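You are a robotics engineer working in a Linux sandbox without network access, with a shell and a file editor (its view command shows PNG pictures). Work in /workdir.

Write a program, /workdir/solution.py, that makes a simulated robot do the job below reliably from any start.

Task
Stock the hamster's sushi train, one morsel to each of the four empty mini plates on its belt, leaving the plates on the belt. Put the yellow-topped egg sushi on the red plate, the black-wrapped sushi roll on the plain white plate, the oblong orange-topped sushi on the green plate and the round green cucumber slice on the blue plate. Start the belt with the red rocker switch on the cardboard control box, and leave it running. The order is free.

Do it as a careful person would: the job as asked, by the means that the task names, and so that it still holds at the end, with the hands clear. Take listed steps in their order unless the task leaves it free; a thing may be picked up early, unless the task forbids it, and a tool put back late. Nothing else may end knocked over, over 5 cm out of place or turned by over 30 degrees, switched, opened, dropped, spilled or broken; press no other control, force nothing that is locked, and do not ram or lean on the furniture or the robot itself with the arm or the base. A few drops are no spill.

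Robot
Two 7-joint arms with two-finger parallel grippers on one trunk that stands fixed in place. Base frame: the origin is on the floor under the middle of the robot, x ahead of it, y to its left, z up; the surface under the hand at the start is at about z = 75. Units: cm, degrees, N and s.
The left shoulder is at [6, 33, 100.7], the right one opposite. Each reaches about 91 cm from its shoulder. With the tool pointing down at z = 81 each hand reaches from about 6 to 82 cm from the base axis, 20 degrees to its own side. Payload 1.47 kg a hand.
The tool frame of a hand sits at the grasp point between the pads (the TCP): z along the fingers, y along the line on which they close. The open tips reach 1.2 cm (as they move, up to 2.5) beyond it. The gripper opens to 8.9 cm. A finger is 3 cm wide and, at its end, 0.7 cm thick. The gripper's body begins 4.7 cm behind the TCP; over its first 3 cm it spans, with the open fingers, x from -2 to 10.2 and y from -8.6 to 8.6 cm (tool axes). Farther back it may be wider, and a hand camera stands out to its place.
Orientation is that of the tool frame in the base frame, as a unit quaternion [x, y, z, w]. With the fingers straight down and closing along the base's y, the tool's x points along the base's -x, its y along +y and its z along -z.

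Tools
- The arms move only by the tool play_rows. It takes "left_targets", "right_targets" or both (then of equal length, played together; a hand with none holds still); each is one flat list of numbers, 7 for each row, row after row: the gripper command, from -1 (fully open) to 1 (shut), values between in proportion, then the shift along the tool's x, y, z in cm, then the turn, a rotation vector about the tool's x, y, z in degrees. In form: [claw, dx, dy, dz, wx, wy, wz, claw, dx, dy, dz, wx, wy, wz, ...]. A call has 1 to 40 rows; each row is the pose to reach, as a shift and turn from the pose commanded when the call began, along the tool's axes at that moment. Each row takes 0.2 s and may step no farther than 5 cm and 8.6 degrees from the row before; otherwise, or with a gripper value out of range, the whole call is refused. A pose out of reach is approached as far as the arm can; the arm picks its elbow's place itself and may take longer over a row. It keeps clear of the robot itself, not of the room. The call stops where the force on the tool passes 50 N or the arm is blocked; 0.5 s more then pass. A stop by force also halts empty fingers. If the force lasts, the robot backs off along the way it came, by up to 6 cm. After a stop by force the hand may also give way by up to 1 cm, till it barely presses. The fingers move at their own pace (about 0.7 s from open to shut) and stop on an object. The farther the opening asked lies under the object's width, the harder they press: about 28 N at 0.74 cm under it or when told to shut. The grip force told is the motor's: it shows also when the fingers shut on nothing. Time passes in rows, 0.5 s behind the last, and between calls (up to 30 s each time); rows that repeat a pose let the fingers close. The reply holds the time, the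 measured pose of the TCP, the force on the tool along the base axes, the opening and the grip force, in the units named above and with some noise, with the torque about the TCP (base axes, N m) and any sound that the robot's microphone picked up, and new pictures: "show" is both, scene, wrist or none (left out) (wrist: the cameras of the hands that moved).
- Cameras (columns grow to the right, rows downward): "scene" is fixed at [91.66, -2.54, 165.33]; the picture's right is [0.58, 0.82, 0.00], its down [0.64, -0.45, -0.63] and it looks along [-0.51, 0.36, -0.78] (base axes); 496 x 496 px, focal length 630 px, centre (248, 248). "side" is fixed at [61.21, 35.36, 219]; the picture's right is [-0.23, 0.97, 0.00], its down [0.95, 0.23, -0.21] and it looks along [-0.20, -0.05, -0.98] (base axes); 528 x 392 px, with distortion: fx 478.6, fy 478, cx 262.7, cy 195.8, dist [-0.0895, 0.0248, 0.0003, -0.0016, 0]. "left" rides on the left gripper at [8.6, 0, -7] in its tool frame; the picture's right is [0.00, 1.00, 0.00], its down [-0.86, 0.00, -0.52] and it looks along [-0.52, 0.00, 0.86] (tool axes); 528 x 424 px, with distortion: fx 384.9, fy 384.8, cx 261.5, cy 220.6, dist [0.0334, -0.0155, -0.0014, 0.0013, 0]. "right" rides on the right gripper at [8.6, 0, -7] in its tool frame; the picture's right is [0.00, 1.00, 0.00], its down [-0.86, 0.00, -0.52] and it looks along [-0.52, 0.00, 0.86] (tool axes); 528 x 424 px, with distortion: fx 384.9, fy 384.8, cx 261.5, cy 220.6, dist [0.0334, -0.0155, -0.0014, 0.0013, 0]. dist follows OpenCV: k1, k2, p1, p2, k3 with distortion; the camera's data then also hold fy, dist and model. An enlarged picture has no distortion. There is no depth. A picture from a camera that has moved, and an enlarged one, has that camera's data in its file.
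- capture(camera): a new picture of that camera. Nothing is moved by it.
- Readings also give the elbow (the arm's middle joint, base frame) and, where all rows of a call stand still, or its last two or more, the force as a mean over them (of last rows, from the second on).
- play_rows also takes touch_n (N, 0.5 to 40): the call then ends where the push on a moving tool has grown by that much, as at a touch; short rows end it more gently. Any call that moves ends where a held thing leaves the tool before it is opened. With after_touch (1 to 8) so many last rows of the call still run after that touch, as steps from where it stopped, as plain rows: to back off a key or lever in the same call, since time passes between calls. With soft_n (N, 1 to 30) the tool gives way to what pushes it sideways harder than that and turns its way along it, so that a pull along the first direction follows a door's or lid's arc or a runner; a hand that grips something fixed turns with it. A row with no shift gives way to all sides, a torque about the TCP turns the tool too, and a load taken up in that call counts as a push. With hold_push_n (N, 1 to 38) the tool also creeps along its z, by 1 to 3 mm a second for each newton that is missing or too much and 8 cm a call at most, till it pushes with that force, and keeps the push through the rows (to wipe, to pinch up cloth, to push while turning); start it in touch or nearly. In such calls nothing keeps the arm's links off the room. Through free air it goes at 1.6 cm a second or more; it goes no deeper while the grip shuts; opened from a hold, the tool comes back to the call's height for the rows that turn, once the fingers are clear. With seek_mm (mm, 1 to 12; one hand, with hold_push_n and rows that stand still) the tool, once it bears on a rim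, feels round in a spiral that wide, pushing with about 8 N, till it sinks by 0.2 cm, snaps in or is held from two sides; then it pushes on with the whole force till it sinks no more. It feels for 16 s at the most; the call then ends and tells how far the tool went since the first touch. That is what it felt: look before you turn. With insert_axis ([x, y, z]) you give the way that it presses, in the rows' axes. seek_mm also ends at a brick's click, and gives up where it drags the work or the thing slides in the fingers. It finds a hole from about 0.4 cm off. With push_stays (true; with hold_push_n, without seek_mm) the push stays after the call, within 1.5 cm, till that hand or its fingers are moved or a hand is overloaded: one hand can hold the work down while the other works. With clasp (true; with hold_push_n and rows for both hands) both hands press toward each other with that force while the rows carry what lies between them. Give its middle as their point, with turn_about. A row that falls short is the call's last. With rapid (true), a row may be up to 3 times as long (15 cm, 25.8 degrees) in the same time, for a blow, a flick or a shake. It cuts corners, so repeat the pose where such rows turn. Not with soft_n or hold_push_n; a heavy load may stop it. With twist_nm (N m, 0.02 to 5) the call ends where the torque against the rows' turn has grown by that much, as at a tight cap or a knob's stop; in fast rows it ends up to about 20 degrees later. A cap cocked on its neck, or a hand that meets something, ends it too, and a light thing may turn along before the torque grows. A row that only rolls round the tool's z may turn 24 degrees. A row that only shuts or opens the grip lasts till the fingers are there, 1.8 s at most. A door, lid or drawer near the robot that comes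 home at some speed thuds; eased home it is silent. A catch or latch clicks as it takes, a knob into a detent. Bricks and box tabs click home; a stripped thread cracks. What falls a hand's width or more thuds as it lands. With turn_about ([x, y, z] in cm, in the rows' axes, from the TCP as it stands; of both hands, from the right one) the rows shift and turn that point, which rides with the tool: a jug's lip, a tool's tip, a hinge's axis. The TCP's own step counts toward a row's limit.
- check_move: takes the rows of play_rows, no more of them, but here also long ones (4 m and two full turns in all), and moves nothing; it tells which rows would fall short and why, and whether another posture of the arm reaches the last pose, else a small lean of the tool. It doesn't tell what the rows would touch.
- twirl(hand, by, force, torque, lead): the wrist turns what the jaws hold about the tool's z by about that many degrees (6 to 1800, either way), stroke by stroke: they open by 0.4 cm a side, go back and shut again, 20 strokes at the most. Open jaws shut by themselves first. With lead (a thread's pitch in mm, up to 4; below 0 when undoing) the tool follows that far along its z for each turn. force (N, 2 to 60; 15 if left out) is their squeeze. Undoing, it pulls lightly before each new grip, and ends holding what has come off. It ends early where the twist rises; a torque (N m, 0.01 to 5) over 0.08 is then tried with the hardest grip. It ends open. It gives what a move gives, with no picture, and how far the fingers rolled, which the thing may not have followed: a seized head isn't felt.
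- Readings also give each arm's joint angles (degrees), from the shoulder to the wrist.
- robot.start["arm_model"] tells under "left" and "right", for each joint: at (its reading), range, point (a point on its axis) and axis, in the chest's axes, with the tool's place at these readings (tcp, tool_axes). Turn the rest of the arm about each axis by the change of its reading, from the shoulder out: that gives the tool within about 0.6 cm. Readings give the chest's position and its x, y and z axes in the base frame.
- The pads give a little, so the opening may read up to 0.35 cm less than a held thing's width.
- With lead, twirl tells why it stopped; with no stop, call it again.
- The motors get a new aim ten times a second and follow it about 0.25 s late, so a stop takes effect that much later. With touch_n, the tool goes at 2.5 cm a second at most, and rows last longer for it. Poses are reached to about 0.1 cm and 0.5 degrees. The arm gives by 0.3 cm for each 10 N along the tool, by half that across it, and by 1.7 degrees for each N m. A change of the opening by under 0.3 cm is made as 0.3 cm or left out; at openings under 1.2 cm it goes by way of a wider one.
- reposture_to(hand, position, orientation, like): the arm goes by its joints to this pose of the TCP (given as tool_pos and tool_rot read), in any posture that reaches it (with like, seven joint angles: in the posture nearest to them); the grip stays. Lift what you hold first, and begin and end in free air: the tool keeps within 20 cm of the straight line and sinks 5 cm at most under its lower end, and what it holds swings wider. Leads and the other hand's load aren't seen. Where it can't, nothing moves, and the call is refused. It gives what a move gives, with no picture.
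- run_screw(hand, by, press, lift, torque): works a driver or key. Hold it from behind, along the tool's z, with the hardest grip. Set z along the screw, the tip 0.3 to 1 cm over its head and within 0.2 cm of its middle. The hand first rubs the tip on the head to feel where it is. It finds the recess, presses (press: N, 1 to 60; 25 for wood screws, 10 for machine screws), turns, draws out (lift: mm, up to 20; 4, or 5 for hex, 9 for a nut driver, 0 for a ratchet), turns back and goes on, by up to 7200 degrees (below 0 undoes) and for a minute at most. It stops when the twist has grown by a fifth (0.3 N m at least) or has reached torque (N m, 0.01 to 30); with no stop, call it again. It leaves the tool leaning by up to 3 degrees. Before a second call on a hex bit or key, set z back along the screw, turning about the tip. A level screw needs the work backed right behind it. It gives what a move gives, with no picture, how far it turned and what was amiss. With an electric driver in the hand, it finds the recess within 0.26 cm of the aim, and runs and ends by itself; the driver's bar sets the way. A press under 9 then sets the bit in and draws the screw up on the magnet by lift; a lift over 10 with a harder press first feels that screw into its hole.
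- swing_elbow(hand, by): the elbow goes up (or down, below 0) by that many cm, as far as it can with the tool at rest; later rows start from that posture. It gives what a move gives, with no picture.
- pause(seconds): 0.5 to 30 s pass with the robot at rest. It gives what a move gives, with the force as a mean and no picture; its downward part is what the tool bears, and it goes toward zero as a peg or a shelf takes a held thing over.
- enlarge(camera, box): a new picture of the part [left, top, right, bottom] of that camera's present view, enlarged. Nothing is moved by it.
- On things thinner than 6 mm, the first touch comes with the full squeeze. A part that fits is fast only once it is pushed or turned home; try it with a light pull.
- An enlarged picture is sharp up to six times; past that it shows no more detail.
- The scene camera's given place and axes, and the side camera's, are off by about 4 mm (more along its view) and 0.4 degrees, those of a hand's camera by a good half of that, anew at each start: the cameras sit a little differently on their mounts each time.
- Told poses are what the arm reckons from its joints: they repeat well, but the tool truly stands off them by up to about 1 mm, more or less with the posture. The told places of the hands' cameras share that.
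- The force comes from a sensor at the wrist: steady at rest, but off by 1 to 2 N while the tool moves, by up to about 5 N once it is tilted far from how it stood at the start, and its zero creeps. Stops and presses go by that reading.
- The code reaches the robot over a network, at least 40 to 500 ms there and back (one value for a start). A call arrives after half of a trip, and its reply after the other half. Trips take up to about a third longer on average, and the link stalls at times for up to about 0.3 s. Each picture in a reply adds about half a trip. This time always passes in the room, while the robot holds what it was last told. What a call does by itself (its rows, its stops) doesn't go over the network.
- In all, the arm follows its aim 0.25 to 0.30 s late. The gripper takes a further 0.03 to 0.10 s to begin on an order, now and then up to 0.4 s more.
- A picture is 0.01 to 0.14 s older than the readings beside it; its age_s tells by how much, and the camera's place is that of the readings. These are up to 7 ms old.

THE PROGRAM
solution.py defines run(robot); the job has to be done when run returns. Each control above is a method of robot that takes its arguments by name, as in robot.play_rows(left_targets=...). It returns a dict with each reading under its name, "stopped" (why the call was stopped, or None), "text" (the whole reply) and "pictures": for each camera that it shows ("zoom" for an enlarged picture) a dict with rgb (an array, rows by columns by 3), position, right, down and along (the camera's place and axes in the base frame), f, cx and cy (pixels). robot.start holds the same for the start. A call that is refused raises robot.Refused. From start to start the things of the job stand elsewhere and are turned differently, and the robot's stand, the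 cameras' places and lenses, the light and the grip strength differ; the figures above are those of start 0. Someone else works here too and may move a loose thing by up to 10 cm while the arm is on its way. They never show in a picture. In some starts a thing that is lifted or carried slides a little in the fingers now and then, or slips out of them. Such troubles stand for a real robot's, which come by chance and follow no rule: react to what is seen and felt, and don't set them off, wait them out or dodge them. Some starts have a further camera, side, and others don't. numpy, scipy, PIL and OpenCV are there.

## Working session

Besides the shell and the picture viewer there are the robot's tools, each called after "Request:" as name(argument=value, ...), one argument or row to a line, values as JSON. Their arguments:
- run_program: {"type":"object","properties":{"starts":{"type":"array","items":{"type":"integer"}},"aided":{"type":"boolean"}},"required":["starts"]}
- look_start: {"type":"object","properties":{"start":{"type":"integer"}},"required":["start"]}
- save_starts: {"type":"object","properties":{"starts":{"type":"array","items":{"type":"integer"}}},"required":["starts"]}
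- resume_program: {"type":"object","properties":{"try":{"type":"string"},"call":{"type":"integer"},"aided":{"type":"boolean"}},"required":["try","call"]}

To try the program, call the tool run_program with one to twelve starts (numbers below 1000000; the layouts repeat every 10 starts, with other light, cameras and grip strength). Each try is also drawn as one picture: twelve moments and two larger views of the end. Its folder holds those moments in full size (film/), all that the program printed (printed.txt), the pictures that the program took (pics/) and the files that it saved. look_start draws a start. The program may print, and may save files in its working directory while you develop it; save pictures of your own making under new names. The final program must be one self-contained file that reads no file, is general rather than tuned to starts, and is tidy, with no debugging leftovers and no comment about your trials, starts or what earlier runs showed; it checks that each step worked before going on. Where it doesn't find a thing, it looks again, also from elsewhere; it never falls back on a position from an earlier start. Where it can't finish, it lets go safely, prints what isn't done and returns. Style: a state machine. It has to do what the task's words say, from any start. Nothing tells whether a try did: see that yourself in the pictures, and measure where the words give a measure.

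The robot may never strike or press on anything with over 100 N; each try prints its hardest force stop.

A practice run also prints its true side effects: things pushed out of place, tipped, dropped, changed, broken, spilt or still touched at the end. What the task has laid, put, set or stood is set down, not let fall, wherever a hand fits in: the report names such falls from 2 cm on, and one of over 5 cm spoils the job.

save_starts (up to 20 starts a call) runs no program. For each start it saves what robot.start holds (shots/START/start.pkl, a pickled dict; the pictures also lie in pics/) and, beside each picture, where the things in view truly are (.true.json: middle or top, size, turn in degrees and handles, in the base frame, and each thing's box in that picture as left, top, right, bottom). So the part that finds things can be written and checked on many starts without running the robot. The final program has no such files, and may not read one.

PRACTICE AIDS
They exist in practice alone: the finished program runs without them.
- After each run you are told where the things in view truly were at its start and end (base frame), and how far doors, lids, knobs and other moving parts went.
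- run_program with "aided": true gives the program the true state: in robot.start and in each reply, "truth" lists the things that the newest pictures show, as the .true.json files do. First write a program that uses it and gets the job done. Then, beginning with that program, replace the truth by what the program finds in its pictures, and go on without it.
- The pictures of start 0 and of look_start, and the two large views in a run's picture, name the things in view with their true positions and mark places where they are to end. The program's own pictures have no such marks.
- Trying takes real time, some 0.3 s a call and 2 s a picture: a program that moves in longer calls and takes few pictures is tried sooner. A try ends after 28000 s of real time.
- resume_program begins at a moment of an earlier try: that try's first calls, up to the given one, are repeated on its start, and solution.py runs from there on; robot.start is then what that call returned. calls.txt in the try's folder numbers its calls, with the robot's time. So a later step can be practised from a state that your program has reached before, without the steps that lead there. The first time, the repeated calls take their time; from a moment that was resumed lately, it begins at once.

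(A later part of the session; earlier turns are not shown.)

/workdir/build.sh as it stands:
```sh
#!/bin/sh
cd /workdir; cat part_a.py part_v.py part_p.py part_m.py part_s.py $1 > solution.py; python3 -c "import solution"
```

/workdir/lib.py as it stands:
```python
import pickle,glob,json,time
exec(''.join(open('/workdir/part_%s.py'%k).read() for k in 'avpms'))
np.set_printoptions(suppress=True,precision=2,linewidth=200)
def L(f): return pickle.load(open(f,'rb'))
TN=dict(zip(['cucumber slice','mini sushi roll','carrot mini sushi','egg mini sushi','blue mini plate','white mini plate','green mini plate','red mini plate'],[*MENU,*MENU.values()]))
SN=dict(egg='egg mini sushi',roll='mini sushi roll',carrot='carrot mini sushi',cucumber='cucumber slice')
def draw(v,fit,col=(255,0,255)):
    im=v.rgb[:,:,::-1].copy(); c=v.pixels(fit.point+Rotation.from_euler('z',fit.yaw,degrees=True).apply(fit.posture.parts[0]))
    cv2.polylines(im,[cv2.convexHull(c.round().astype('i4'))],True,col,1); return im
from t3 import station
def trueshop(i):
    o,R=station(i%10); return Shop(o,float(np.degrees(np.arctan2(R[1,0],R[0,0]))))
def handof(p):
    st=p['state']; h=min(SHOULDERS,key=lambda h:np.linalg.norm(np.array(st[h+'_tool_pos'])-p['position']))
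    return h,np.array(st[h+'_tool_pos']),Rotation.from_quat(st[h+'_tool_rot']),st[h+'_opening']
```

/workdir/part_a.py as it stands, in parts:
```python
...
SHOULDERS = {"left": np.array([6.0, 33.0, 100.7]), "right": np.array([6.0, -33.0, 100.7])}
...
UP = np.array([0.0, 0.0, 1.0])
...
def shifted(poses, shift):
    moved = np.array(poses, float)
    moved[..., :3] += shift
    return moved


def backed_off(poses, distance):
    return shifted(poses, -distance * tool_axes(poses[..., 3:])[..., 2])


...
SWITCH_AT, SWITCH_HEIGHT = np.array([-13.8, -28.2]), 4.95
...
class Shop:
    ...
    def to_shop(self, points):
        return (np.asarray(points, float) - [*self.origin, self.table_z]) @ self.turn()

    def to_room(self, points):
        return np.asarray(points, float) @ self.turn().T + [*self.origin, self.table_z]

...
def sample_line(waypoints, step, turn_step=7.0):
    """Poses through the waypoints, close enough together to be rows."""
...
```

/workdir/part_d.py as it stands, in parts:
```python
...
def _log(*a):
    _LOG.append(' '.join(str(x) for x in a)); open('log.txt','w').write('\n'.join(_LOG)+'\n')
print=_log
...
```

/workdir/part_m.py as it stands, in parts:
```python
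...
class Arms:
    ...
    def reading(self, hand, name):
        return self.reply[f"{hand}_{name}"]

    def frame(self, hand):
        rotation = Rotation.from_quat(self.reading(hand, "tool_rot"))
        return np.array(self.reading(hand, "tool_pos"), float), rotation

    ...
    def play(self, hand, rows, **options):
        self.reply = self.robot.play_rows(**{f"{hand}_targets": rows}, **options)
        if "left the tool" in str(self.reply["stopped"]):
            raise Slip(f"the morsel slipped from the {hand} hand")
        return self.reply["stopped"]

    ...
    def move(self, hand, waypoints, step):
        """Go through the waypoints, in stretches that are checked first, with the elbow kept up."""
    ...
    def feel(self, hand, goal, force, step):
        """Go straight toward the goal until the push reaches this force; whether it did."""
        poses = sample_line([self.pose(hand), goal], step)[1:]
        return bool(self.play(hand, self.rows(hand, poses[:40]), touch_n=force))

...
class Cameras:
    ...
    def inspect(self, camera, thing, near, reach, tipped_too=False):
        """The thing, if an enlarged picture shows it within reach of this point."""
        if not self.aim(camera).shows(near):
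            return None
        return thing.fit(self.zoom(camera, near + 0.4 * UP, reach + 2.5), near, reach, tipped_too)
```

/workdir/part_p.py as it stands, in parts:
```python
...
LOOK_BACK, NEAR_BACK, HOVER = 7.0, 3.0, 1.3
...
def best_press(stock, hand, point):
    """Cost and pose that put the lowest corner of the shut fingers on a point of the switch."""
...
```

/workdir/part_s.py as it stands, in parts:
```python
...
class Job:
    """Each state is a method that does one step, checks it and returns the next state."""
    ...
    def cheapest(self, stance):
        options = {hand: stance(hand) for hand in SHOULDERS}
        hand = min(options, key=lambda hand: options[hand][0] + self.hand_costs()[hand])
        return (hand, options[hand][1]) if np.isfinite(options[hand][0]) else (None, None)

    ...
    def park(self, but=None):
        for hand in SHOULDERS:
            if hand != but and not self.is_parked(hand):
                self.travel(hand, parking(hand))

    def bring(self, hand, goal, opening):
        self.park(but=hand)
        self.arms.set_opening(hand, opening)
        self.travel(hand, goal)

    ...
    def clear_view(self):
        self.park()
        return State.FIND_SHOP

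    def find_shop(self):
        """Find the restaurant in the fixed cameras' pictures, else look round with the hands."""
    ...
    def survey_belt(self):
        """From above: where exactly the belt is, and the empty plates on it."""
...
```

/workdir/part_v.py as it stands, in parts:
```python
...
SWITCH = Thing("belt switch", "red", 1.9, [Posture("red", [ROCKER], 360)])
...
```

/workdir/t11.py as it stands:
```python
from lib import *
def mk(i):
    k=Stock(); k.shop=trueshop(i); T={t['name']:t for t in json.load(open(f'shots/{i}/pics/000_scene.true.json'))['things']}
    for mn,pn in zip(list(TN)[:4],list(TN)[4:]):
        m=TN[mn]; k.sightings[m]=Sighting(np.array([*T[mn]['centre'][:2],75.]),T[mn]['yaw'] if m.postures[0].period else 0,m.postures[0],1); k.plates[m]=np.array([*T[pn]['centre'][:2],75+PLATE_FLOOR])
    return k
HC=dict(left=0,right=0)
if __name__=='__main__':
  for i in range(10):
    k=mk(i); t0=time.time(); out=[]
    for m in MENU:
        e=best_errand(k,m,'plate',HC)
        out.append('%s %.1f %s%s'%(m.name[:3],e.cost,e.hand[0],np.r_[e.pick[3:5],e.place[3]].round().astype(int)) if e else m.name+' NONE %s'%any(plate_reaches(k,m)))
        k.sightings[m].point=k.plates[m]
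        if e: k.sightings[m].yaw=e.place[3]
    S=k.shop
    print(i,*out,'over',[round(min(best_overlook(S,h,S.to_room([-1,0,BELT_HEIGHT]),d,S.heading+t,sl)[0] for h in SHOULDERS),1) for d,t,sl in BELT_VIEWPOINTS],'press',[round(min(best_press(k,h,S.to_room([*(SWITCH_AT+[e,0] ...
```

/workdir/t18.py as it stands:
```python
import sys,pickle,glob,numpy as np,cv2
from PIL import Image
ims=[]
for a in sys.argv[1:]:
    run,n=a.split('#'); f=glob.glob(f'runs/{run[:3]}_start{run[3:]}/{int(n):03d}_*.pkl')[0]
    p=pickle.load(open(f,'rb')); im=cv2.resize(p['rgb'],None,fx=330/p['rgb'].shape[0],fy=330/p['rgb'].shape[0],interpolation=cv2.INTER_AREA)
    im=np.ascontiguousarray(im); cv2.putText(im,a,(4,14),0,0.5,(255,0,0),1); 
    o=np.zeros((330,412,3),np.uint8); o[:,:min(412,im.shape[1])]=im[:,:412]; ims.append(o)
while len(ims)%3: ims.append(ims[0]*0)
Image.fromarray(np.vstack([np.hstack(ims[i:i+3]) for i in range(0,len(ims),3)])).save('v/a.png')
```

```bash
cd /workdir && grep -h "sushi roll.*TIPPED" runs/01[4-9]*/log.txt runs/02[0-3]*/log.txt | cut -c1-110; cat t23.py
```

```text
       #38 scene sushi roll 0.52 TIPPED [49.15 17.89 75.  ] yaw 65 d [-0.08 -0.09]
       #39 right sushi roll 0.72 TIPPED [49.22 18.51 75.  ] yaw 68 d [0.07 0.62]
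       #40 right sushi roll 0.68 TIPPED [49.21 18.56 75.  ] yaw 68 d [-0.    0.04]
       #42 right sushi roll 0.71 TIPPED [48.75 26.93 75.  ] yaw 172 d [-0.55  0.14]
       #23 left sushi roll 0.70 TIPPED [ 42.89 -11.17  75.  ] yaw 30 d [0.58 0.31]
       #24 right sushi roll 0.85 TIPPED [ 42.86 -11.21  75.  ] yaw 30 d [-0.04 -0.05]
       #25 right sushi roll 0.80 TIPPED [ 42.81 -11.25  75.  ] yaw 30 d [-0.05 -0.04]
       #27 left sushi roll 0.84 TIPPED [48.79 18.36 75.  ] yaw 242 d [-0.32 -0.45]
       #28 left sushi roll 0.86 TIPPED [48.83 18.17 75.  ] yaw 242 d [ 0.04 -0.18]
       #29 left sushi roll 0.75 TIPPED [48.9  18.23 75.  ] yaw 242 d [0.07 0.06]
       #33 scene sushi roll 0.55 TIPPED [36.46 41.12 75.  ] yaw 530 d [-0.36  0.1 ]
       #40 scene sushi roll 0.55 TIPPED [36.46 41.12 75.  ] yaw 530 d [-0.36  0.1 ]
       #47 scene sushi roll 0.55 TIPPED [36.46 41.12 75.  ] yaw 530 d [-0.36  0.1 ]
       #54 scene sushi roll 0.55 TIPPED [36.46 41.12 75.  ] yaw 530 d [-0.35  0.1 ]
       #61 scene sushi roll 0.55 TIPPED [36.46 41.12 75.  ] yaw 530 d [-0.36  0.1 ]
       #68 scene sushi roll 0.55 TIPPED [36.46 41.12 75.  ] yaw 530 d [-0.36  0.1 ]
       #75 scene sushi roll 0.55 TIPPED [36.46 41.12 75.  ] yaw 530 d [-0.36  0.1 ]
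       #82 scene sushi roll 0.55 TIPPED [36.46 41.12 75.  ] yaw 530 d [-0.36  0.1 ]
       #88 scene sushi roll 0.55 TIPPED [36.46 41.12 75.  ] yaw 530 d [-0.36  0.1 ]
       #95 scene sushi roll 0.55 TIPPED [36.46 41.12 75.  ] yaw 530 d [-0.36  0.1 ]
       #37 scene sushi roll 0.54 TIPPED [39.64 22.64 75.  ] yaw 502 d [-0.38  0.33]
       #39 left sushi roll 0.56 TIPPED [40.78 22.66 75.  ] yaw 342 d [ 1.56 -0.42]
       #41 left sushi roll 0.55 TIPPED [40.8  22.67 75.  ] yaw 342 d [ 1.53 -0.45]
       #43 left sushi roll 0.56 TIPPED [40.79 22.68 75.  ] yaw 342 d [ 1.53 -0.44]
       #45 left sushi roll 0.56 TIPPED [40.81 22.67 75.  ] yaw 342 d [ 1.53 -0.44]
       #31 left sushi roll 0.62 TIPPED [44.68 33.61 75.  ] yaw 252 d [-0.23 -1.12]
from t13 import *
import sys
from multiprocessing import Pool
def one(a):
    run,n,cam,name,sc,P=a
    th=list(MENU)[1]; v=View(L(f'runs/{run}/{n:03d}_{cam}.pkl'))
    f=th.fit(v,P,1.5,True); r=v.likeness('rough',P); rows=[]
    for i,p in enumerate(th.postures):
        for g in fit_posture(v,p,P,1.5):
            b=match_outline(v,r,g.point,0.05,0.25,np.vstack(p.turned(g.yaw)))[0]
            rows.append((i,round(g.score,2),round(b,2),round(float(level_distance(g.point,P)),2)))
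    return run[:3]+run[9:]+'#%d'%n,cam,sc,f and th.postures.index(f.posture),rows
jobs=[(run[5:],*e) for run in sorted(sum([glob.glob('runs/'+a+'*') for a in sys.argv[1:]],[])) for e in entries(run[5:]) if e[2]=='sushi roll']
R=Pool(2).map(one,jobs); print(len(R)); seen=set()
for r in R:
    if (r[3]==1 or (r[2]!='None near' and r[3] is None) or (r[2]=='None near' and r[3]==0)) and str(r[4]) not in seen: print(*r); seen.add(str(r[4]))
```

Request:
run_program(
  starts=[10,12,13],
  aided=true,
)

```text
start 10: the program ran to its end; ended at 338 s after 223 calls; force stops 1, the hardest at 50 N; side effects: nigiri egg tipped; nigiri egg was dropped, not set down; picture: runs/025_start10/film.png
truly, at the start (base frame, cm): egg mini sushi middle [39.6, 50.0, 75.5], turned -78.0 degrees; red mini plate middle [64.7, 42.1, 80.8], turned -82.0 degrees; mini sushi roll middle [32.6, 47.1, 75.5], turned 54.0 degrees; white mini plate middle [64.8, 48.5, 80.8], turned -90.0 degrees; carrot mini sushi middle [46.4, 59.9, 75.5], turned -41.0 degrees; green mini plate middle [65.0, 53.0, 80.8], turned -90.0 degrees; cucumber slice middle [26.6, 5.0, 75.2], turned 130.0 degrees; blue mini plate middle [70.4, 37.1, 80.8], turned -167.0 degrees; belt switch middle [56.2, 21.8, 79.8], turned to -11.0 degrees (shut -11.0, open 11.0); direction lever middle [55.5, 11.0, 81.4], turned to -24.0 degrees (shut -24.0, open 24.0); lantern switch middle [56.2, 7.0, 79.8], turned to -11.0 degrees (shut -11.0, open 11.0); speed dial middle [56.2, 16.3, 80.2], turned to 0.0 degrees (shut -120.0, open 120.0); cardboard mini stool middle [58.6, 55.4, 77.0], turned -88.0 degrees; lap reset button middle [61.4, 8.4, 81.4], slid to -0.0 (shut 0.0, open 0.2); dried chicken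 shred middle [64.7, 56.6, 80.9], turned -42.0 degrees; chequered mini plate middle [64.7, 56.6, 80.8], turned -70.0 degrees
truly, at the end (base frame, cm): 
truly, parts that move: belt switch turns from -11 (shut) to 11 (open) degrees: -11 at the start, -11 to -11 on the way, -11 at the end; direction lever turns from -24 (shut) to 24 (open) degrees: -24 at the start, -24 to -24 on the way, -24 at the end; lantern switch turns from -11 (shut) to 11 (open) degrees: -11 at the start, -11 to -11 on the way, -11 at the end; speed dial turns from -120 (shut) to 120 (open) degrees: 0 at the start, 0 to 0 on the way, 0 at the end; lap reset button slides from 0 (shut) to 2 (open) mm: -0 at the start, -0 to -0 on the way, -0 at the end

start 12: the program ran to its end; ended at 272 s after 225 calls; force stops 1, the hardest at 50 N; side effects: nigiri egg tipped; nigiri egg was dropped, not set down; picture: runs/025_start12/film.png
truly, at the start (base frame, cm): egg mini sushi middle [51.8, 14.4, 75.5], turned -123.0 degrees; red mini plate middle [74.7, 32.1, 80.8], turned -82.0 degrees; mini sushi roll middle [37.9, 35.0, 75.5], turned -83.0 degrees; white mini plate middle [74.8, 38.5, 80.8], turned -90.0 degrees; carrot mini sushi middle [35.6, 26.0, 75.5], turned 81.0 degrees; green mini plate middle [75.0, 43.0, 80.8], turned -90.0 degrees; cucumber slice middle [53.7, 8.1, 75.2], turned -127.0 degrees; blue mini plate middle [78.8, 27.2, 80.8], turned -90.0 degrees; belt switch middle [66.2, 11.8, 79.8], turned to -11.0 degrees (shut -11.0, open 11.0); direction lever middle [65.4, 1.0, 81.4], turned to -24.0 degrees (shut -24.0, open 24.0); speed dial middle [66.2, 6.3, 80.2], turned to 0.0 degrees (shut -120.0, open 120.0); lantern switch middle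 [66.2, -3.0, 79.8], turned to -11.0 degrees (shut -11.0, open 11.0); lap reset button middle [71.4, -1.6, 81.4], slid to -0.0 (shut 0.0, open 0.2); water dish middle [65.0, -12.0, 76.5], turned -90.0 degrees; cardboard mini stool middle [68.6, 45.4, 77.0], turned -88.0 degrees; dried chicken shred middle [74.7, 46.6, 80.9], turned -42.0 degrees
truly, at the end (base frame, cm): egg mini sushi middle [70.1, 30.1, 76.1], turned 11.0 degrees; red mini plate middle [74.6, 32.0, 80.8], turned -74.0 degrees; mini sushi roll middle [74.9, 38.4, 81.3], turned -55.0 degrees; white mini plate middle [74.8, 38.4, 80.8], turned -90.0 degrees; carrot mini sushi middle [74.8, 42.9, 81.4], turned -179.0 degrees; green mini plate middle [75.0, 42.8, 80.8], turned -89.0 degrees; cucumber slice middle [78.8, 27.1, 81.1], turned -136.0 degrees; blue mini plate middle [78.9, 27.1, 80.8], turned -88.0 degrees; belt switch middle [66.2, 11.8, 79.8], turned to 11.0 degrees (shut -11.0, open 11.0)
truly, parts that move: belt switch turns from -11 (shut) to 11 (open) degrees: -11 at the start, -11 to 11 on the way, 11 at the end; direction lever turns from -24 (shut) to 24 (open) degrees: -24 at the start, -24 to -24 on the way, -24 at the end; speed dial turns from -120 (shut) to 120 (open) degrees: 0 at the start, 0 to 0 on the way, 0 at the end; lantern switch turns from -11 (shut) to 11 (open) degrees: -11 at the start, -11 to -11 on the way, -11 at the end; lap reset button slides from 0 (shut) to 2 (open) mm: -0 at the start, -0 to -0 on the way, -0 at the end

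start 13: the program ran to its end; ended at 252 s after 192 calls; force stops 0; side effects: nigiri egg tipped; roll was dropped, not set down; nigiri egg was dropped, not set down; picture: runs/025_start13/film.png
truly, at the start (base frame, cm): egg mini sushi middle [36.5, -7.8, 75.5], turned -140.0 degrees; red mini plate middle [75.0, -4.4, 80.8], turned 8.0 degrees; mini sushi roll middle [48.2, 13.6, 75.5], turned -73.0 degrees; white mini plate middle [74.8, -1.5, 80.8], turned -90.0 degrees; carrot mini sushi middle [36.0, 15.8, 75.5], turned -128.0 degrees; green mini plate middle [75.0, 3.0, 80.8], turned -90.0 degrees; cucumber slice middle [35.1, -15.3, 75.2], turned -147.0 degrees; blue mini plate middle [78.8, -12.8, 80.8], turned -90.0 degrees; belt switch middle [66.2, -28.2, 79.8], turned to -11.0 degrees (shut -11.0, open 11.0); speed dial middle [66.2, -33.7, 80.2], turned to 0.0 degrees (shut -120.0, open 120.0); direction lever middle [65.4, -39.0, 81.4], turned to -24.0 degrees (shut -24.0, open 24.0); lantern switch middle [66.2, -43.0, 79.8], turned to -11.0 degrees (shut -11.0, open 11.0); lap reset button middle [71.4, -41.6, 81.4], slid to -0.0 (shut 0.0, open 0.2); cardboard mini crate middle [70.4, -2.0, 76.3], turned -54.0 degrees; mini gourd ornament middle [79.5, -6.0, 81.9], turned -90.0 degrees; dusting brush middle [83.0, -34.8, 83.1], turned -91.0 degrees
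truly, at the end (base frame, cm): egg mini sushi middle [71.0, -6.0, 76.1], turned -85.0 degrees; red mini plate middle [75.9, -10.8, 80.8], turned 42.0 degrees; mini sushi roll middle [67.1, 0.2, 76.1], turned -55.0 degrees; white mini plate middle [74.8, -7.9, 80.8], turned -87.0 degrees; carrot mini sushi middle [75.0, -3.4, 81.4], turned -179.0 degrees; green mini plate middle [75.0, -3.5, 80.8], turned -89.0 degrees; cucumber slice middle [84.4, -10.6, 81.1], turned 35.0 degrees; blue mini plate middle [84.4, -10.5, 80.8], turned -17.0 degrees; belt switch middle [66.2, -28.2, 79.8], turned to 11.0 degrees (shut -11.0, open 11.0)
truly, parts that move: belt switch turns from -11 (shut) to 11 (open) degrees: -11 at the start, -11 to 11 on the way, 11 at the end; speed dial turns from -120 (shut) to 120 (open) degrees: 0 at the start, 0 to 0 on the way, 0 at the end; direction lever turns from -24 (shut) to 24 (open) degrees: -24 at the start, -24 to -24 on the way, -24 at the end; lantern switch turns from -11 (shut) to 11 (open) degrees: -11 at the start, -11 to -11 on the way, -11 at the end; lap reset button slides from 0 (shut) to 2 (open) mm: -0 at the start, -0 to -0 on the way, -0 at the end
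```

```bash
cd /workdir && for s in 10 12 13; do echo == $s; grep -v -E '^       (grip)' runs/025_start$s/log.txt | cut -c1-150 | awk '/FAULT drop/{f=1} f' | grep -E -v "None near|-> (GRIP|CARRY|SET_DOWN|CHECK_PLACE)|orange|feel 2|feel 10|cucumber| plate 0" ; done; ls runs/025_start10/film; python3 t18.py 02510#$(ls runs/025_start10/*.pkl | tail -3 | head -1 | sed 's/.*\/0*\([0-9]*\)_.*/\1/') 02510#$(ls runs/025_start10/*.pkl | tail -2 | head -1 | sed 's/.*\/0*\([0-9]*\)_.*/\1/') 02510#$(ls runs/025_start10/*.pkl | tail -1 | sed 's/.*\/0*\([0-9]*\)_.*/\1/')
```

```text
== 10
   FAULT drop at [-12.42  -1.41   9.35]
   TRUTH [{'centre': [57.5, 48.7, 76.1], 'yaw': 52.0, 'tilt': 0, 'foot_top_z': [75.6, 76.7]}]
Setback in carry: injected
       #24 left sushi roll 0.71 [57.49 48.64 75.4 ] yaw 0 d [0.33 0.02]
  117 recover -> PLAN 
  117 plan -> APPROACH sushi roll left pick [ 57.  49.  78. -10.   0.   0.] place [65. 49. 84. 20.  0.  0.] plate True cost 10.6
       #25 left sushi roll 0.78 [57.52 48.72 75.4 ] yaw 0 d [0.03 0.08]
       #29 left sushi roll 0.71 [57.52 48.72 75.4 ] yaw 0 d [ 0.36 -0.1 ]
  128 approach -> PLAN 
  128 plan -> APPROACH sushi roll left pick [ 57.  49.  78. 160.  10.   0.] place [66. 49. 84. -0. 10.  0.] plate True cost 13.5
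       #30 left sushi roll 0.67 [57.66 48.59 75.4 ] yaw 0 d [ 0.14 -0.13]
       #31 left sushi roll 0.63 [57.65 48.62 75.4 ] yaw 0 d [-0.01  0.03]
   TRUTH [{'centre': [65.1, 48.6, 81.3], 'yaw': -108.0, 'tilt': 0, 'foot_top_z': [80.8, 81.9]}]
       #34 left sushi roll 0.73 [65.09 48.6  80.75] yaw 0 d [0.16 0.04]
  181 check_place -> PLAN 
   TRUTH [{'centre': [65.0, 52.9, 81.4], 'yaw': 29.0, 'tilt': 0, 'foot_top_z': [80.8, 81.9]}]
  218 check_place -> PLAN 
  218 plan -> APPROACH egg sushi left pick [ 39.  50.  78. -80.  10.   0.] place [65. 42. 84. 20. 10.  0.] plate True cost 1.8
       #40 left egg sushi 0.91 [39.66 49.94 75.  ] yaw 100 d [ 0.64 -0.36]
       #41 left egg sushi 0.90 [39.71 49.88 75.  ] yaw 100 d [ 0.05 -0.06]
   FAULT drop at [-5.8  -7.89 15.7 ]
   TRUTH []
Setback in carry: injected
       #44 left egg sushi 0.68 TIPPED [59.07 41.38 75.4 ] yaw 100 d [ 0.09 -0.04]
  267 recover -> PLAN 
  267 plan -> APPROACH egg sushi left pick [59. 41. 78. 10. 15.  0.] place [ 44.  50.  78. -60.  15.   0.] plate False cost 12.9
       #45 left egg sushi 0.65 TIPPED [59.13 41.42 75.4 ] yaw 100 d [0.07 0.04]
       #48 left egg sushi 0.67 TIPPED [59.11 41.4  75.4 ] yaw 100 d [-0.06 -0.02]
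  277 approach -> PLAN 
  277 plan -> REVIEW 
       #50 left sushi roll 0.64 [65.12 48.63 80.75] yaw 0 d [0.19 0.06]
  290 review -> PLAN 
  290 plan -> PRESS_SWITCH 
       #53 left belt switch 0.79 [56.09 21.71 79.95] yaw 2 d [-0.25 -0.11]
       feel 16 True above goal 2.39 [-0.5, 1.1, 2.7]
  314 press_switch -> CHECK_BELT 
  332 check_belt -> WITHDRAW 
  338 withdraw -> DONE 
Not done: the egg sushi is not on the red plate
== 12
   FAULT drop at [-14.23  -1.34   7.17]
   TRUTH [{'centre': [65.7, 38.4, 76.1], 'yaw': -75.0, 'tilt': 0, 'foot_top_z': [75.6, 76.7]}]
Setback in carry: injected
       #28 left sushi roll 0.78 [65.58 38.45 75.4 ] yaw 0 d [-0.28 -0.42]
   98 recover -> PLAN 
   98 plan -> APPROACH sushi roll left pick [66. 38. 78.  0.  0.  0.] place [75. 39. 84. 20.  0.  0.] plate True cost 2.7
       #29 left sushi roll 0.80 [65.58 38.46 75.4 ] yaw 0 d [0.01 0.02]
       #30 left sushi roll 0.53 [65.6  38.49 75.4 ] yaw 0 d [0.02 0.03]
   TRUTH [{'centre': [75.0, 38.6, 81.3], 'yaw': -56.0, 'tilt': 0, 'foot_top_z': [80.8, 81.9]}]
       #33 left sushi roll 0.76 [74.93 38.61 80.75] yaw 0 d [0.11 0.01]
  125 check_place -> PLAN 
   TRUTH [{'centre': [74.9, 43.0, 81.4], 'yaw': -180.0, 'tilt': 3, 'foot_top_z': [80.8, 81.9]}]
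  165 check_place -> PLAN 
  165 plan -> APPROACH egg sushi left pick [52. 15. 78. 55. 10.  0.] place [75. 33. 84. 20. 10.  0.] plate True cost 1.6
       #39 left egg sushi 0.89 [51.75 14.49 75.  ] yaw 55 d [-0.27  0.15]
       #40 left egg sushi 0.87 [51.77 14.5  75.  ] yaw 55 d [0.02 0.02]
   FAULT drop at [-5.81 -7.95 15.78]
   TRUTH [{'centre': [70.1, 30.1, 76.1], 'yaw': 11.0, 'tilt': 180, 'foot_top_z': [75.6, 76.7]}]
Setback in carry: injected
  209 recover -> REVIEW 
       #46 left sushi roll 0.65 [74.86 38.62 80.75] yaw 0 d [0.03 0.02]
  228 review -> PLAN 
  228 plan -> FIND_MORSELS 
       #53 scene egg sushi 0.75 TIPPED [70.22 30.1  75.4 ] yaw 102 d [ 0.18 -0.16]
  234 find_morsels -> PLAN 
  234 plan -> PRESS_SWITCH 
       #54 left belt switch 0.83 [66.06 11.76 79.95] yaw 2 d [-0.03 -0.11]
       feel 16 True above goal 2.43 [1.2, 0.5, 2.2]
  253 press_switch -> CHECK_BELT 
  267 check_belt -> WITHDRAW 
  272 withdraw -> DONE 
Not done: the egg sushi is not on the red plate
== 13
   FAULT drop at [-12.7    0.07  10.95]
   TRUTH [{'centre': [67.1, 0.2, 76.1], 'yaw': -55.0, 'tilt': 0, 'foot_top_z': [75.6, 76.7]}]
Setback in carry: injected
       #27 right sushi roll 0.70 [67.14  0.23 75.4 ] yaw 0 d [ 0.19 -0.13]
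  101 recover -> PLAN 
   TRUTH [{'centre': [75.0, 3.1, 81.4], 'yaw': -180.0, 'tilt': 4, 'foot_top_z': [80.8, 81.9]}]
  144 check_place -> PLAN 
  144 plan -> APPROACH egg sushi left pick [  36.   -8.   78. -140.   25.    0.] place [75. -4. 84.  0. 25.  0.] plate True cost 5.4
       #33 left egg sushi 0.90 [36.56 -7.98 75.  ] yaw 38 d [ 0.26 -0.33]
       #34 left egg sushi 0.92 [36.52 -8.   75.  ] yaw 38 d [-0.04 -0.03]
   FAULT drop at [-7.9  -4.35 15.41]
   TRUTH [{'centre': [71.0, -6.0, 76.1], 'yaw': -85.0, 'tilt': 81, 'foot_top_z': [75.5, 76.7]}]
Setback in carry: injected
  184 recover -> REVIEW 
  206 review -> PLAN 
  206 plan -> FIND_MORSELS 
       #47 side egg sushi 0.83 TIPPED [71.12 -5.58 75.4 ] yaw 185 d [ 0.37 -0.13]
  211 find_morsels -> PLAN 
  211 plan -> PRESS_SWITCH 
       #48 right belt switch 0.76 [ 66.16 -28.14  79.95] yaw 2 d [-0.05 -0.1 ]
       feel 16 True above goal 2.33 [-0.6, -0.5, 2.6]
  232 press_switch -> CHECK_BELT 
  246 check_belt -> WITHDRAW 
  252 withdraw -> DONE 
Not done: the sushi roll is not on the white plate; the egg sushi is not on the red plate
00_0s.png
01_20s.png
02_35s.png
03_60s.png
04_80s.png
05_108s.png
06_126s.png
07_164s.png
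08_204s.png
09_246s.png
10_277s.png
11_338s.png
```

View /workdir/v/a.png

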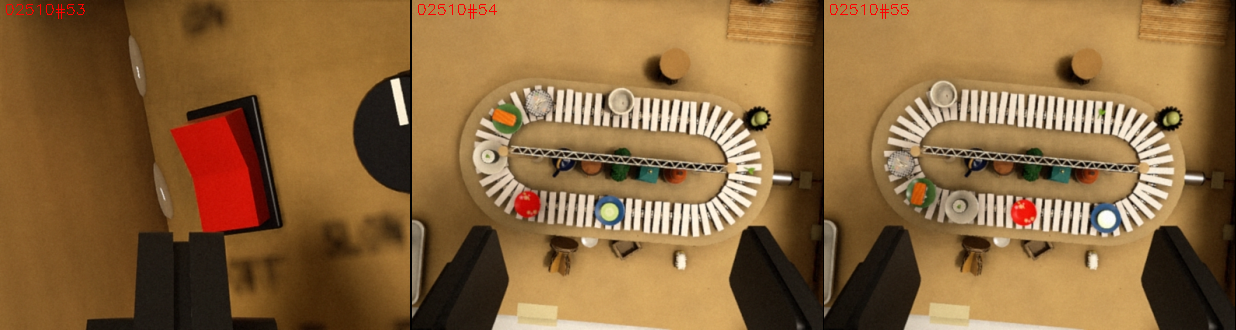

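```bash
cd /workdir && cat > part_h.py <<'EOF'

# ---- press study (practice only)
def run(robot):
    job=Job(robot); job.clear_view(); job.find_shop(); job.survey_belt()
    arms,shop=job.arms,job.stock.shop
    middle=shop.to_room([*SWITCH_AT,SWITCH_HEIGHT]); shift=None
    for lever in (1.0,1.0,1.0,1.15,1.15,1.15,1.3,1.3,1.3):
      for end in (lever,-1.0):
        point=shop.to_room([*(SWITCH_AT+[end,0]),SWITCH_HEIGHT])
        if shift is None:
            hand,pose0=job.cheapest(lambda hand: best_press(job.stock,hand,point)); p0=point
            job.bring(hand,backed_off(pose0,LOOK_BACK+1),0.0)
            shift=job.cameras.inspect(hand,SWITCH,middle,1.5).point-middle; _log('pose',pose0)
        pose=shifted(pose0,point-p0+shift)
        arms.move(hand,[shifted(pose,0.9*UP)],2.0)
        rows=lambda goal,step: arms.rows(hand,sample_line([arms.pose(hand),goal],step)[1:41])
        arms.play(hand,rows(shifted(pose,-0.5*UP),0.15),touch_n=2.0); z0=arms.pose(hand)[2]-pose[2]
        s=arms.play(hand,rows(shifted(pose,-2.6*UP),0.1),touch_n=16)
        if end>0: _log(end,'touch %.2f end %.2f'%(z0,arms.pose(hand)[2]-pose[2]),s, '|', arms.reply['text'][:160].replace('\n',' ') if lever==1.0 else '')
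        arms.move(hand,[shifted(pose,1.2*UP)],2.0)
    job.park()
EOF
cat part_d.py part_h.py > part_dh.py; ./build.sh part_dh.py
```

```text
(no output)
```

Request:
run_program(
  starts=[10],
  aided=true,
)

```text
start 10: the program ran to its end; ended at 194 s after 96 calls; force stops 0; side effects: none; picture: runs/026_start10/film.png
truly, at the start (base frame, cm): egg mini sushi middle [39.6, 50.0, 75.5], turned -78.0 degrees; red mini plate middle [64.7, 42.1, 80.8], turned -82.0 degrees; mini sushi roll middle [32.6, 47.1, 75.5], turned 54.0 degrees; white mini plate middle [64.8, 48.5, 80.8], turned -90.0 degrees; carrot mini sushi middle [46.4, 59.9, 75.5], turned -41.0 degrees; green mini plate middle [65.0, 53.0, 80.8], turned -90.0 degrees; cucumber slice middle [26.6, 5.0, 75.2], turned 130.0 degrees; blue mini plate middle [70.4, 37.1, 80.8], turned -167.0 degrees; belt switch middle [56.2, 21.8, 79.8], turned to -11.0 degrees (shut -11.0, open 11.0); direction lever middle [55.5, 11.0, 81.4], turned to -24.0 degrees (shut -24.0, open 24.0); lantern switch middle [56.2, 7.0, 79.8], turned to -11.0 degrees (shut -11.0, open 11.0); speed dial middle [56.2, 16.3, 80.2], turned to 0.0 degrees (shut -120.0, open 120.0); cardboard mini stool middle [58.6, 55.4, 77.0], turned -88.0 degrees; lap reset button middle [61.4, 8.4, 81.4], slid to -0.0 (shut 0.0, open 0.2); dried chicken shred middle [64.7, 56.6, 80.9], turned -42.0 degrees; chequered mini plate middle [64.7, 56.6, 80.8], turned -70.0 degrees
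truly, at the end (base frame, cm): egg mini sushi middle [39.6, 50.0, 75.5], turned -78.0 degrees; red mini plate middle [75.7, 47.5, 80.8], turned 105.0 degrees; mini sushi roll middle [32.6, 47.1, 75.5], turned 54.0 degrees; white mini plate middle [75.4, 41.1, 80.8], turned 87.0 degrees; carrot mini sushi middle [46.4, 59.9, 75.5], turned -41.0 degrees; green mini plate middle [72.5, 37.4, 80.8], turned 36.0 degrees; cucumber slice middle [26.6, 5.0, 75.2], turned 130.0 degrees; blue mini plate middle [75.4, 56.0, 80.8], turned -78.0 degrees; belt switch middle [56.2, 21.8, 79.8], turned to 11.0 degrees (shut -11.0, open 11.0)
truly, parts that move: belt switch turns from -11 (shut) to 11 (open) degrees: -11 at the start, -11 to 11 on the way, 11 at the end; direction lever turns from -24 (shut) to 24 (open) degrees: -24 at the start, -24 to -24 on the way, -24 at the end; lantern switch turns from -11 (shut) to 11 (open) degrees: -11 at the start, -11 to -11 on the way, -11 at the end; speed dial turns from -120 (shut) to 120 (open) degrees: 0 at the start, 0 to 0 on the way, 0 at the end; lap reset button slides from 0 (shut) to 2 (open) mm: -0 at the start, -0 to -0 on the way, -0 at the end
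```

```bash
cd /workdir && grep -v "#" runs/026_start10/log.txt | cut -c1-330
```

```text
    9 clear_view -> FIND_SHOP 
    9 find_shop -> SURVEY_BELT 
   17 survey_belt -> PLAN [70.05 50.07] 0.2
pose [ 57.32  20.62  82.7  -29.84  20.    40.  ]
1.0 touch 0.20 end -0.26 stopped in row 16 (left hand): the force on the tool changed by as much as was asked; the commanded pose now lies on the row's line, as far along as the tool got | clock: 39.2 left_tool_pos: [57.19, 20.55, 82.44] left_tool_rot: [0.908, -0.182, 0.249, -0.285] left_wrist_force: [1.5, 0.9, 3.8] left_wrist_t
1.0 touch -0.20 end -0.27 stopped in row 11 (left hand): the force on the tool changed by as much as was asked; the commanded pose now lies on the row's line, as far along as the tool got | clock: 55.6 left_tool_pos: [57.05, 20.53, 82.43] left_tool_rot: [0.908, -0.179, 0.247, -0.287] left_wrist_force: [-0.7, 0.5, 4.4] left_wrist
1.0 touch -0.19 end -0.27 stopped in row 11 (left hand): the force on the tool changed by as much as was asked; the commanded pose now lies on the row's line, as far along as the tool got | clock: 71.9 left_tool_pos: [57.13, 20.45, 82.43] left_tool_rot: [0.909, -0.179, 0.245, -0.285] left_wrist_force: [-0.5, 0.9, 4.0] left_wrist
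1.15 touch -0.21 end -0.29 stopped in row 11 (left hand): the force on the tool changed by as much as was asked; the commanded pose now lies on the row's line, as far along as the tool got | 
1.15 touch -0.22 end -0.28 stopped in row 11 (left hand): the force on the tool changed by as much as was asked; the commanded pose now lies on the row's line, as far along as the tool got | 
1.15 touch -0.21 end -0.26 stopped in row 12 (left hand): the force on the tool changed by as much as was asked; the commanded pose now lies on the row's line, as far along as the tool got | 
1.3 touch -0.21 end -0.28 stopped in row 12 (left hand): the force on the tool changed by as much as was asked; the commanded pose now lies on the row's line, as far along as the tool got | 
1.3 touch -0.21 end -0.27 stopped in row 12 (left hand): the force on the tool changed by as much as was asked; the commanded pose now lies on the row's line, as far along as the tool got | 
1.3 touch -0.21 end -0.25 stopped in row 11 (left hand): the force on the tool changed by as much as was asked; the commanded pose now lies on the row's line, as far along as the tool got | 
```

```bash
cd /workdir && python3 - <<'EOF'
from t11 import *
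for i in range(10):
    k=mk(i); S=k.shop; o=[]
    for e in (1.15,-1):
        r={h:best_press(k,h,S.to_room([*(SWITCH_AT+[e,0]),SWITCH_HEIGHT])) for h in SHOULDERS}
        o+=[(h[0],round(float(c),1),(p[3:]-[S.heading,0,0]).round().tolist()) for h,(c,p) in r.items() if np.isfinite(c)]+['|']
    print(i,*o)
EOF
cat > part_h.py <<'EOF'

# ---- press study (practice only)
def run(robot):
    job=Job(robot); job.clear_view(); job.find_shop(); job.survey_belt()
    arms,shop=job.arms,job.stock.shop
    middle=shop.to_room([*SWITCH_AT,SWITCH_HEIGHT]); shift=None
    for lever in (1.0,1.0,1.0,1.15,1.15,1.15,1.3,1.3,1.3):
      for end in (lever,-1.0):
        point=shop.to_room([*(SWITCH_AT+[end,0]),SWITCH_HEIGHT])
        hand,pose=job.cheapest(lambda hand: best_press(job.stock,hand,point))
        job.bring(hand,backed_off(pose,LOOK_BACK+1),0.0)
        if shift is None:
            shift=job.cameras.inspect(hand,SWITCH,middle,1.5).point-middle
        pose=shifted(pose,shift)
        arms.move(hand,[shifted(pose,0.9*UP)],2.0)
        rows=lambda goal,step: arms.rows(hand,sample_line([arms.pose(hand),goal],step)[1:41])
        arms.play(hand,rows(shifted(pose,-0.5*UP),0.15),touch_n=2.0); z0=arms.pose(hand)[2]-pose[2]
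        s=arms.play(hand,rows(shifted(pose,-2.6*UP),0.1),touch_n=16)
        _log(end,pose[3:].round(),'touch %.2f end %.2f'%(z0,arms.pose(hand)[2]-pose[2]),s[:90],arms.reply['text'].partition('sound')[2][:60].replace('\n',' '))
        arms.move(hand,[shifted(pose,3.5*UP)],2.0)
    job.park()
EOF
cat part_d.py part_h.py > part_dh.py; ./build.sh part_dh.py
```

```text
0 ('l', 2.9, [-30.0, 20.0, 40.0]) ('r', 4.3, [15.0, 20.0, 30.0]) | ('l', 2.0, [-15.0, 25.0, 40.0]) ('r', 3.5, [15.0, 20.0, 40.0]) |
1 ('l', 5.2, [-45.0, 20.0, 40.0]) | ('l', 4.7, [-45.0, 20.0, 40.0]) |
2 ('l', 2.9, [-30.0, 20.0, 40.0]) ('r', 3.1, [15.0, 30.0, 40.0]) | ('l', 2.0, [-15.0, 25.0, 40.0]) ('r', 3.1, [15.0, 20.0, 40.0]) |
3 ('r', 3.0, [-0.0, 20.0, 40.0]) | ('r', 2.0, [-15.0, 25.0, 40.0]) |
4 ('l', 2.9, [-30.0, 20.0, 40.0]) ('r', 4.3, [15.0, 20.0, 30.0]) | ('l', 2.0, [-15.0, 25.0, 40.0]) ('r', 3.5, [15.0, 20.0, 40.0]) |
5 ('l', 2.9, [-30.0, 20.0, 40.0]) ('r', 3.2, [-0.0, 20.0, 40.0]) | ('l', 2.0, [-15.0, 25.0, 40.0]) ('r', 3.2, [15.0, 25.0, 40.0]) |
6 ('r', 3.0, [-0.0, 20.0, 40.0]) | ('r', 2.1, [-15.0, 25.0, 40.0]) |
7 ('l', 2.9, [-30.0, 20.0, 40.0]) ('r', 3.1, [15.0, 30.0, 40.0]) | ('l', 2.0, [-15.0, 25.0, 40.0]) ('r', 3.1, [15.0, 20.0, 40.0]) |
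8 ('l', 2.9, [-30.0, 20.0, 40.0]) | ('l', 2.8, [-15.0, 30.0, 40.0]) |
9 ('l', 2.9, [-30.0, 20.0, 40.0]) ('r', 3.1, [15.0, 30.0, 40.0]) | ('l', 2.0, [-15.0, 25.0, 40.0]) ('r', 3.1, [15.0, 20.0, 40.0]) |
```

Request:
run_program(
  starts=[10],
  aided=true,
)

```text
start 10: the program ran to its end; ended at 362 s after 164 calls; force stops 1, the hardest at 50 N; side effects: none; picture: runs/027_start10/film.png
truly, at the start (base frame, cm): egg mini sushi middle [39.6, 50.0, 75.5], turned -78.0 degrees; red mini plate middle [64.7, 42.1, 80.8], turned -82.0 degrees; mini sushi roll middle [32.6, 47.1, 75.5], turned 54.0 degrees; white mini plate middle [64.8, 48.5, 80.8], turned -90.0 degrees; carrot mini sushi middle [46.4, 59.9, 75.5], turned -41.0 degrees; green mini plate middle [65.0, 53.0, 80.8], turned -90.0 degrees; cucumber slice middle [26.6, 5.0, 75.2], turned 130.0 degrees; blue mini plate middle [70.4, 37.1, 80.8], turned -167.0 degrees; belt switch middle [56.2, 21.8, 79.8], turned to -11.0 degrees (shut -11.0, open 11.0); direction lever middle [55.5, 11.0, 81.4], turned to -24.0 degrees (shut -24.0, open 24.0); lantern switch middle [56.2, 7.0, 79.8], turned to -11.0 degrees (shut -11.0, open 11.0); speed dial middle [56.2, 16.3, 80.2], turned to 0.0 degrees (shut -120.0, open 120.0); cardboard mini stool middle [58.6, 55.4, 77.0], turned -88.0 degrees; lap reset button middle [61.4, 8.4, 81.4], slid to -0.0 (shut 0.0, open 0.2); dried chicken shred middle [64.7, 56.6, 80.9], turned -42.0 degrees; chequered mini plate middle [64.7, 56.6, 80.8], turned -70.0 degrees
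truly, at the end (base frame, cm): egg mini sushi middle [39.6, 50.0, 75.5], turned -78.0 degrees; red mini plate middle [72.8, 36.8, 80.8], turned 54.0 degrees; mini sushi roll middle [32.6, 47.1, 75.5], turned 54.0 degrees; white mini plate middle [65.9, 37.8, 80.8], turned -21.0 degrees; carrot mini sushi middle [46.4, 59.9, 75.5], turned -41.0 degrees; green mini plate middle [64.3, 42.7, 80.8], turned -73.0 degrees; cucumber slice middle [26.6, 5.0, 75.2], turned 130.0 degrees; blue mini plate middle [75.6, 45.0, 80.8], turned -67.0 degrees; belt switch middle [56.2, 21.8, 79.8], turned to 11.0 degrees (shut -11.0, open 11.0)
truly, parts that move: belt switch turns from -11 (shut) to 11 (open) degrees: -11 at the start, -11 to 11 on the way, 11 at the end; direction lever turns from -24 (shut) to 24 (open) degrees: -24 at the start, -24 to -24 on the way, -24 at the end; lantern switch turns from -11 (shut) to 11 (open) degrees: -11 at the start, -11 to -11 on the way, -11 at the end; speed dial turns from -120 (shut) to 120 (open) degrees: 0 at the start, 0 to 0 on the way, 0 at the end; lap reset button slides from 0 (shut) to 2 (open) mm: -0 at the start, -0 to -0 on the way, -0 at the end
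```

```bash
cd /workdir && grep -v "#" runs/027_start10/log.txt | sed 's/(left hand): the force on the tool//' | cut -c1-130
```

```text
    9 clear_view -> FIND_SHOP 
    9 find_shop -> SURVEY_BELT 
   18 survey_belt -> PLAN [70.06 50.05] 0.2
1.0 [-30.  20.  40.] touch 0.18 end -0.20 stopped in row 12  passed its limit at 50 N (the reading 
-1.0 [-15.  25.  40.] touch 0.34 end 0.09 stopped in row 15  changed by as much as was asked; the  
1.0 [-30.  20.  40.] touch -0.16 end -0.35 stopped in row 14  changed by as much as was asked; the  
-1.0 [-15.  25.  40.] touch 0.30 end 0.12 stopped in row 15  changed by as much as was asked; the  
1.0 [-30.  20.  40.] touch -0.17 end -0.35 stopped in row 14  changed by as much as was asked; the  
-1.0 [-15.  25.  40.] touch 0.31 end 0.08 stopped in row 14  changed by as much as was asked; the  
1.15 [-30.  20.  40.] touch -0.16 end -0.34 stopped in row 13  changed by as much as was asked; the  
-1.0 [-15.  25.  40.] touch 0.36 end 0.06 stopped in row 15  changed by as much as was asked; the  
1.15 [-30.  20.  40.] touch -0.15 end -0.36 stopped in row 13  changed by as much as was asked; the  
-1.0 [-15.  25.  40.] touch 0.32 end 0.11 stopped in row 14  changed by as much as was asked; the  
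1.15 [-30.  20.  40.] touch -0.19 end -0.37 stopped in row 14  changed by as much as was asked; the  
-1.0 [-15.  25.  40.] touch 0.31 end 0.09 stopped in row 15  changed by as much as was asked; the  
1.3 [ 0. 20. 40.] touch -0.16 end -0.34 stopped in row 14  changed by as much as was asked; the  
-1.0 [-15.  25.  40.] touch 0.34 end 0.07 stopped in row 16  changed by as much as was asked; the  
1.3 [ 0. 20. 40.] touch -0.20 end -0.31 stopped in row 14  changed by as much as was asked; the  
-1.0 [-15.  25.  40.] touch 0.32 end 0.12 stopped in row 14  changed by as much as was asked; the  
1.3 [ 0. 20. 40.] touch -0.18 end -0.33 stopped in row 14  changed by as much as was asked; the  
-1.0 [-15.  25.  40.] touch 0.33 end 0.10 stopped in row 15  changed by as much as was asked; the  
```

```bash
cd /workdir && cat > part_h.py <<'EOF'

# ---- press study (practice only)
def run(robot):
    job=Job(robot); job.clear_view(); job.find_shop(); job.survey_belt()
    arms,shop=job.arms,job.stock.shop
    middle=shop.to_room([*SWITCH_AT,SWITCH_HEIGHT]); shift=None
    for lever in (1.0,1.15,1.3,1.4):
      for end in (lever,-lever):
        point=shop.to_room([*(SWITCH_AT+[end,0]),SWITCH_HEIGHT])
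        hand,pose=job.cheapest(lambda hand: best_press(job.stock,hand,point))
        job.bring(hand,backed_off(pose,LOOK_BACK+1),0.0)
        if shift is None:
            shift=job.cameras.inspect(hand,SWITCH,middle,1.5).point-middle
        pose=shifted(pose,shift)
        arms.move(hand,[shifted(pose,0.9*UP)],2.0)
        arms.feel(hand,shifted(pose,-0.5*UP),2.0,0.15)
        d=arms.frame(hand)[1].inv().apply([0,0,-0.07]).tolist(); out=[]; top=0
        for k in range(22):
            s=arms.play(hand,([1.0]+d+[0,0,0])*2); f=np.array(arms.reading(hand,'wrist_force')); off=shop.to_shop(arms.pose(hand)[:3])-shop.to_shop(pose[:3])
            out.append('%.0f@%.2f'%(f[2],off[2])); 
            if f[2]>top: top=f[2]; at=f,off
            if s: out.append(s[:250]); break
            if f[2]<top-3 or f[2]>30: break
        _log(end,pose[3:].round(),*out,'| top',*at)
        arms.move(hand,[shifted(pose,3.5*UP)],2.0)
    job.park()
EOF
cat part_d.py part_h.py > part_dh.py; ./build.sh part_dh.py
```

```text
(no output)
```

Request:
run_program(
  starts=[10],
  aided=true,
)

```text
start 10: the program ran to its end; ended at 313 s after 211 calls; force stops 2, the hardest at 50 N; side effects: none; picture: runs/028_start10/film.png
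truly, at the start (base frame, cm): egg mini sushi middle [39.6, 50.0, 75.5], turned -78.0 degrees; red mini plate middle [64.7, 42.1, 80.8], turned -82.0 degrees; mini sushi roll middle [32.6, 47.1, 75.5], turned 54.0 degrees; white mini plate middle [64.8, 48.5, 80.8], turned -90.0 degrees; carrot mini sushi middle [46.4, 59.9, 75.5], turned -41.0 degrees; green mini plate middle [65.0, 53.0, 80.8], turned -90.0 degrees; cucumber slice middle [26.6, 5.0, 75.2], turned 130.0 degrees; blue mini plate middle [70.4, 37.1, 80.8], turned -167.0 degrees; belt switch middle [56.2, 21.8, 79.8], turned to -11.0 degrees (shut -11.0, open 11.0); direction lever middle [55.5, 11.0, 81.4], turned to -24.0 degrees (shut -24.0, open 24.0); lantern switch middle [56.2, 7.0, 79.8], turned to -11.0 degrees (shut -11.0, open 11.0); speed dial middle [56.2, 16.3, 80.2], turned to 0.0 degrees (shut -120.0, open 120.0); cardboard mini stool middle [58.6, 55.4, 77.0], turned -88.0 degrees; lap reset button middle [61.4, 8.4, 81.4], slid to -0.0 (shut 0.0, open 0.2); dried chicken shred middle [64.7, 56.6, 80.9], turned -42.0 degrees; chequered mini plate middle [64.7, 56.6, 80.8], turned -70.0 degrees
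truly, at the end (base frame, cm): egg mini sushi middle [39.6, 50.0, 75.5], turned -78.0 degrees; red mini plate middle [75.6, 56.0, 80.8], turned 104.0 degrees; mini sushi roll middle [32.6, 47.1, 75.5], turned 54.0 degrees; white mini plate middle [75.4, 49.6, 80.8], turned 93.0 degrees; carrot mini sushi middle [46.4, 59.9, 75.5], turned -41.0 degrees; green mini plate middle [75.2, 45.1, 80.8], turned 95.0 degrees; cucumber slice middle [26.6, 5.0, 75.2], turned 130.0 degrees; blue mini plate middle [71.5, 63.0, 80.8], turned -6.0 degrees; belt switch middle [56.2, 21.8, 79.8], turned to -11.0 degrees (shut -11.0, open 11.0)
truly, parts that move: belt switch turns from -11 (shut) to 11 (open) degrees: -11 at the start, -11 to 11 on the way, -11 at the end; direction lever turns from -24 (shut) to 24 (open) degrees: -24 at the start, -24 to -24 on the way, -24 at the end; lantern switch turns from -11 (shut) to 11 (open) degrees: -11 at the start, -11 to -11 on the way, -11 at the end; speed dial turns from -120 (shut) to 120 (open) degrees: 0 at the start, 0 to 0 on the way, 0 at the end; lap reset button slides from 0 (shut) to 2 (open) mm: -0 at the start, -0 to -0 on the way, -0 at the end
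```

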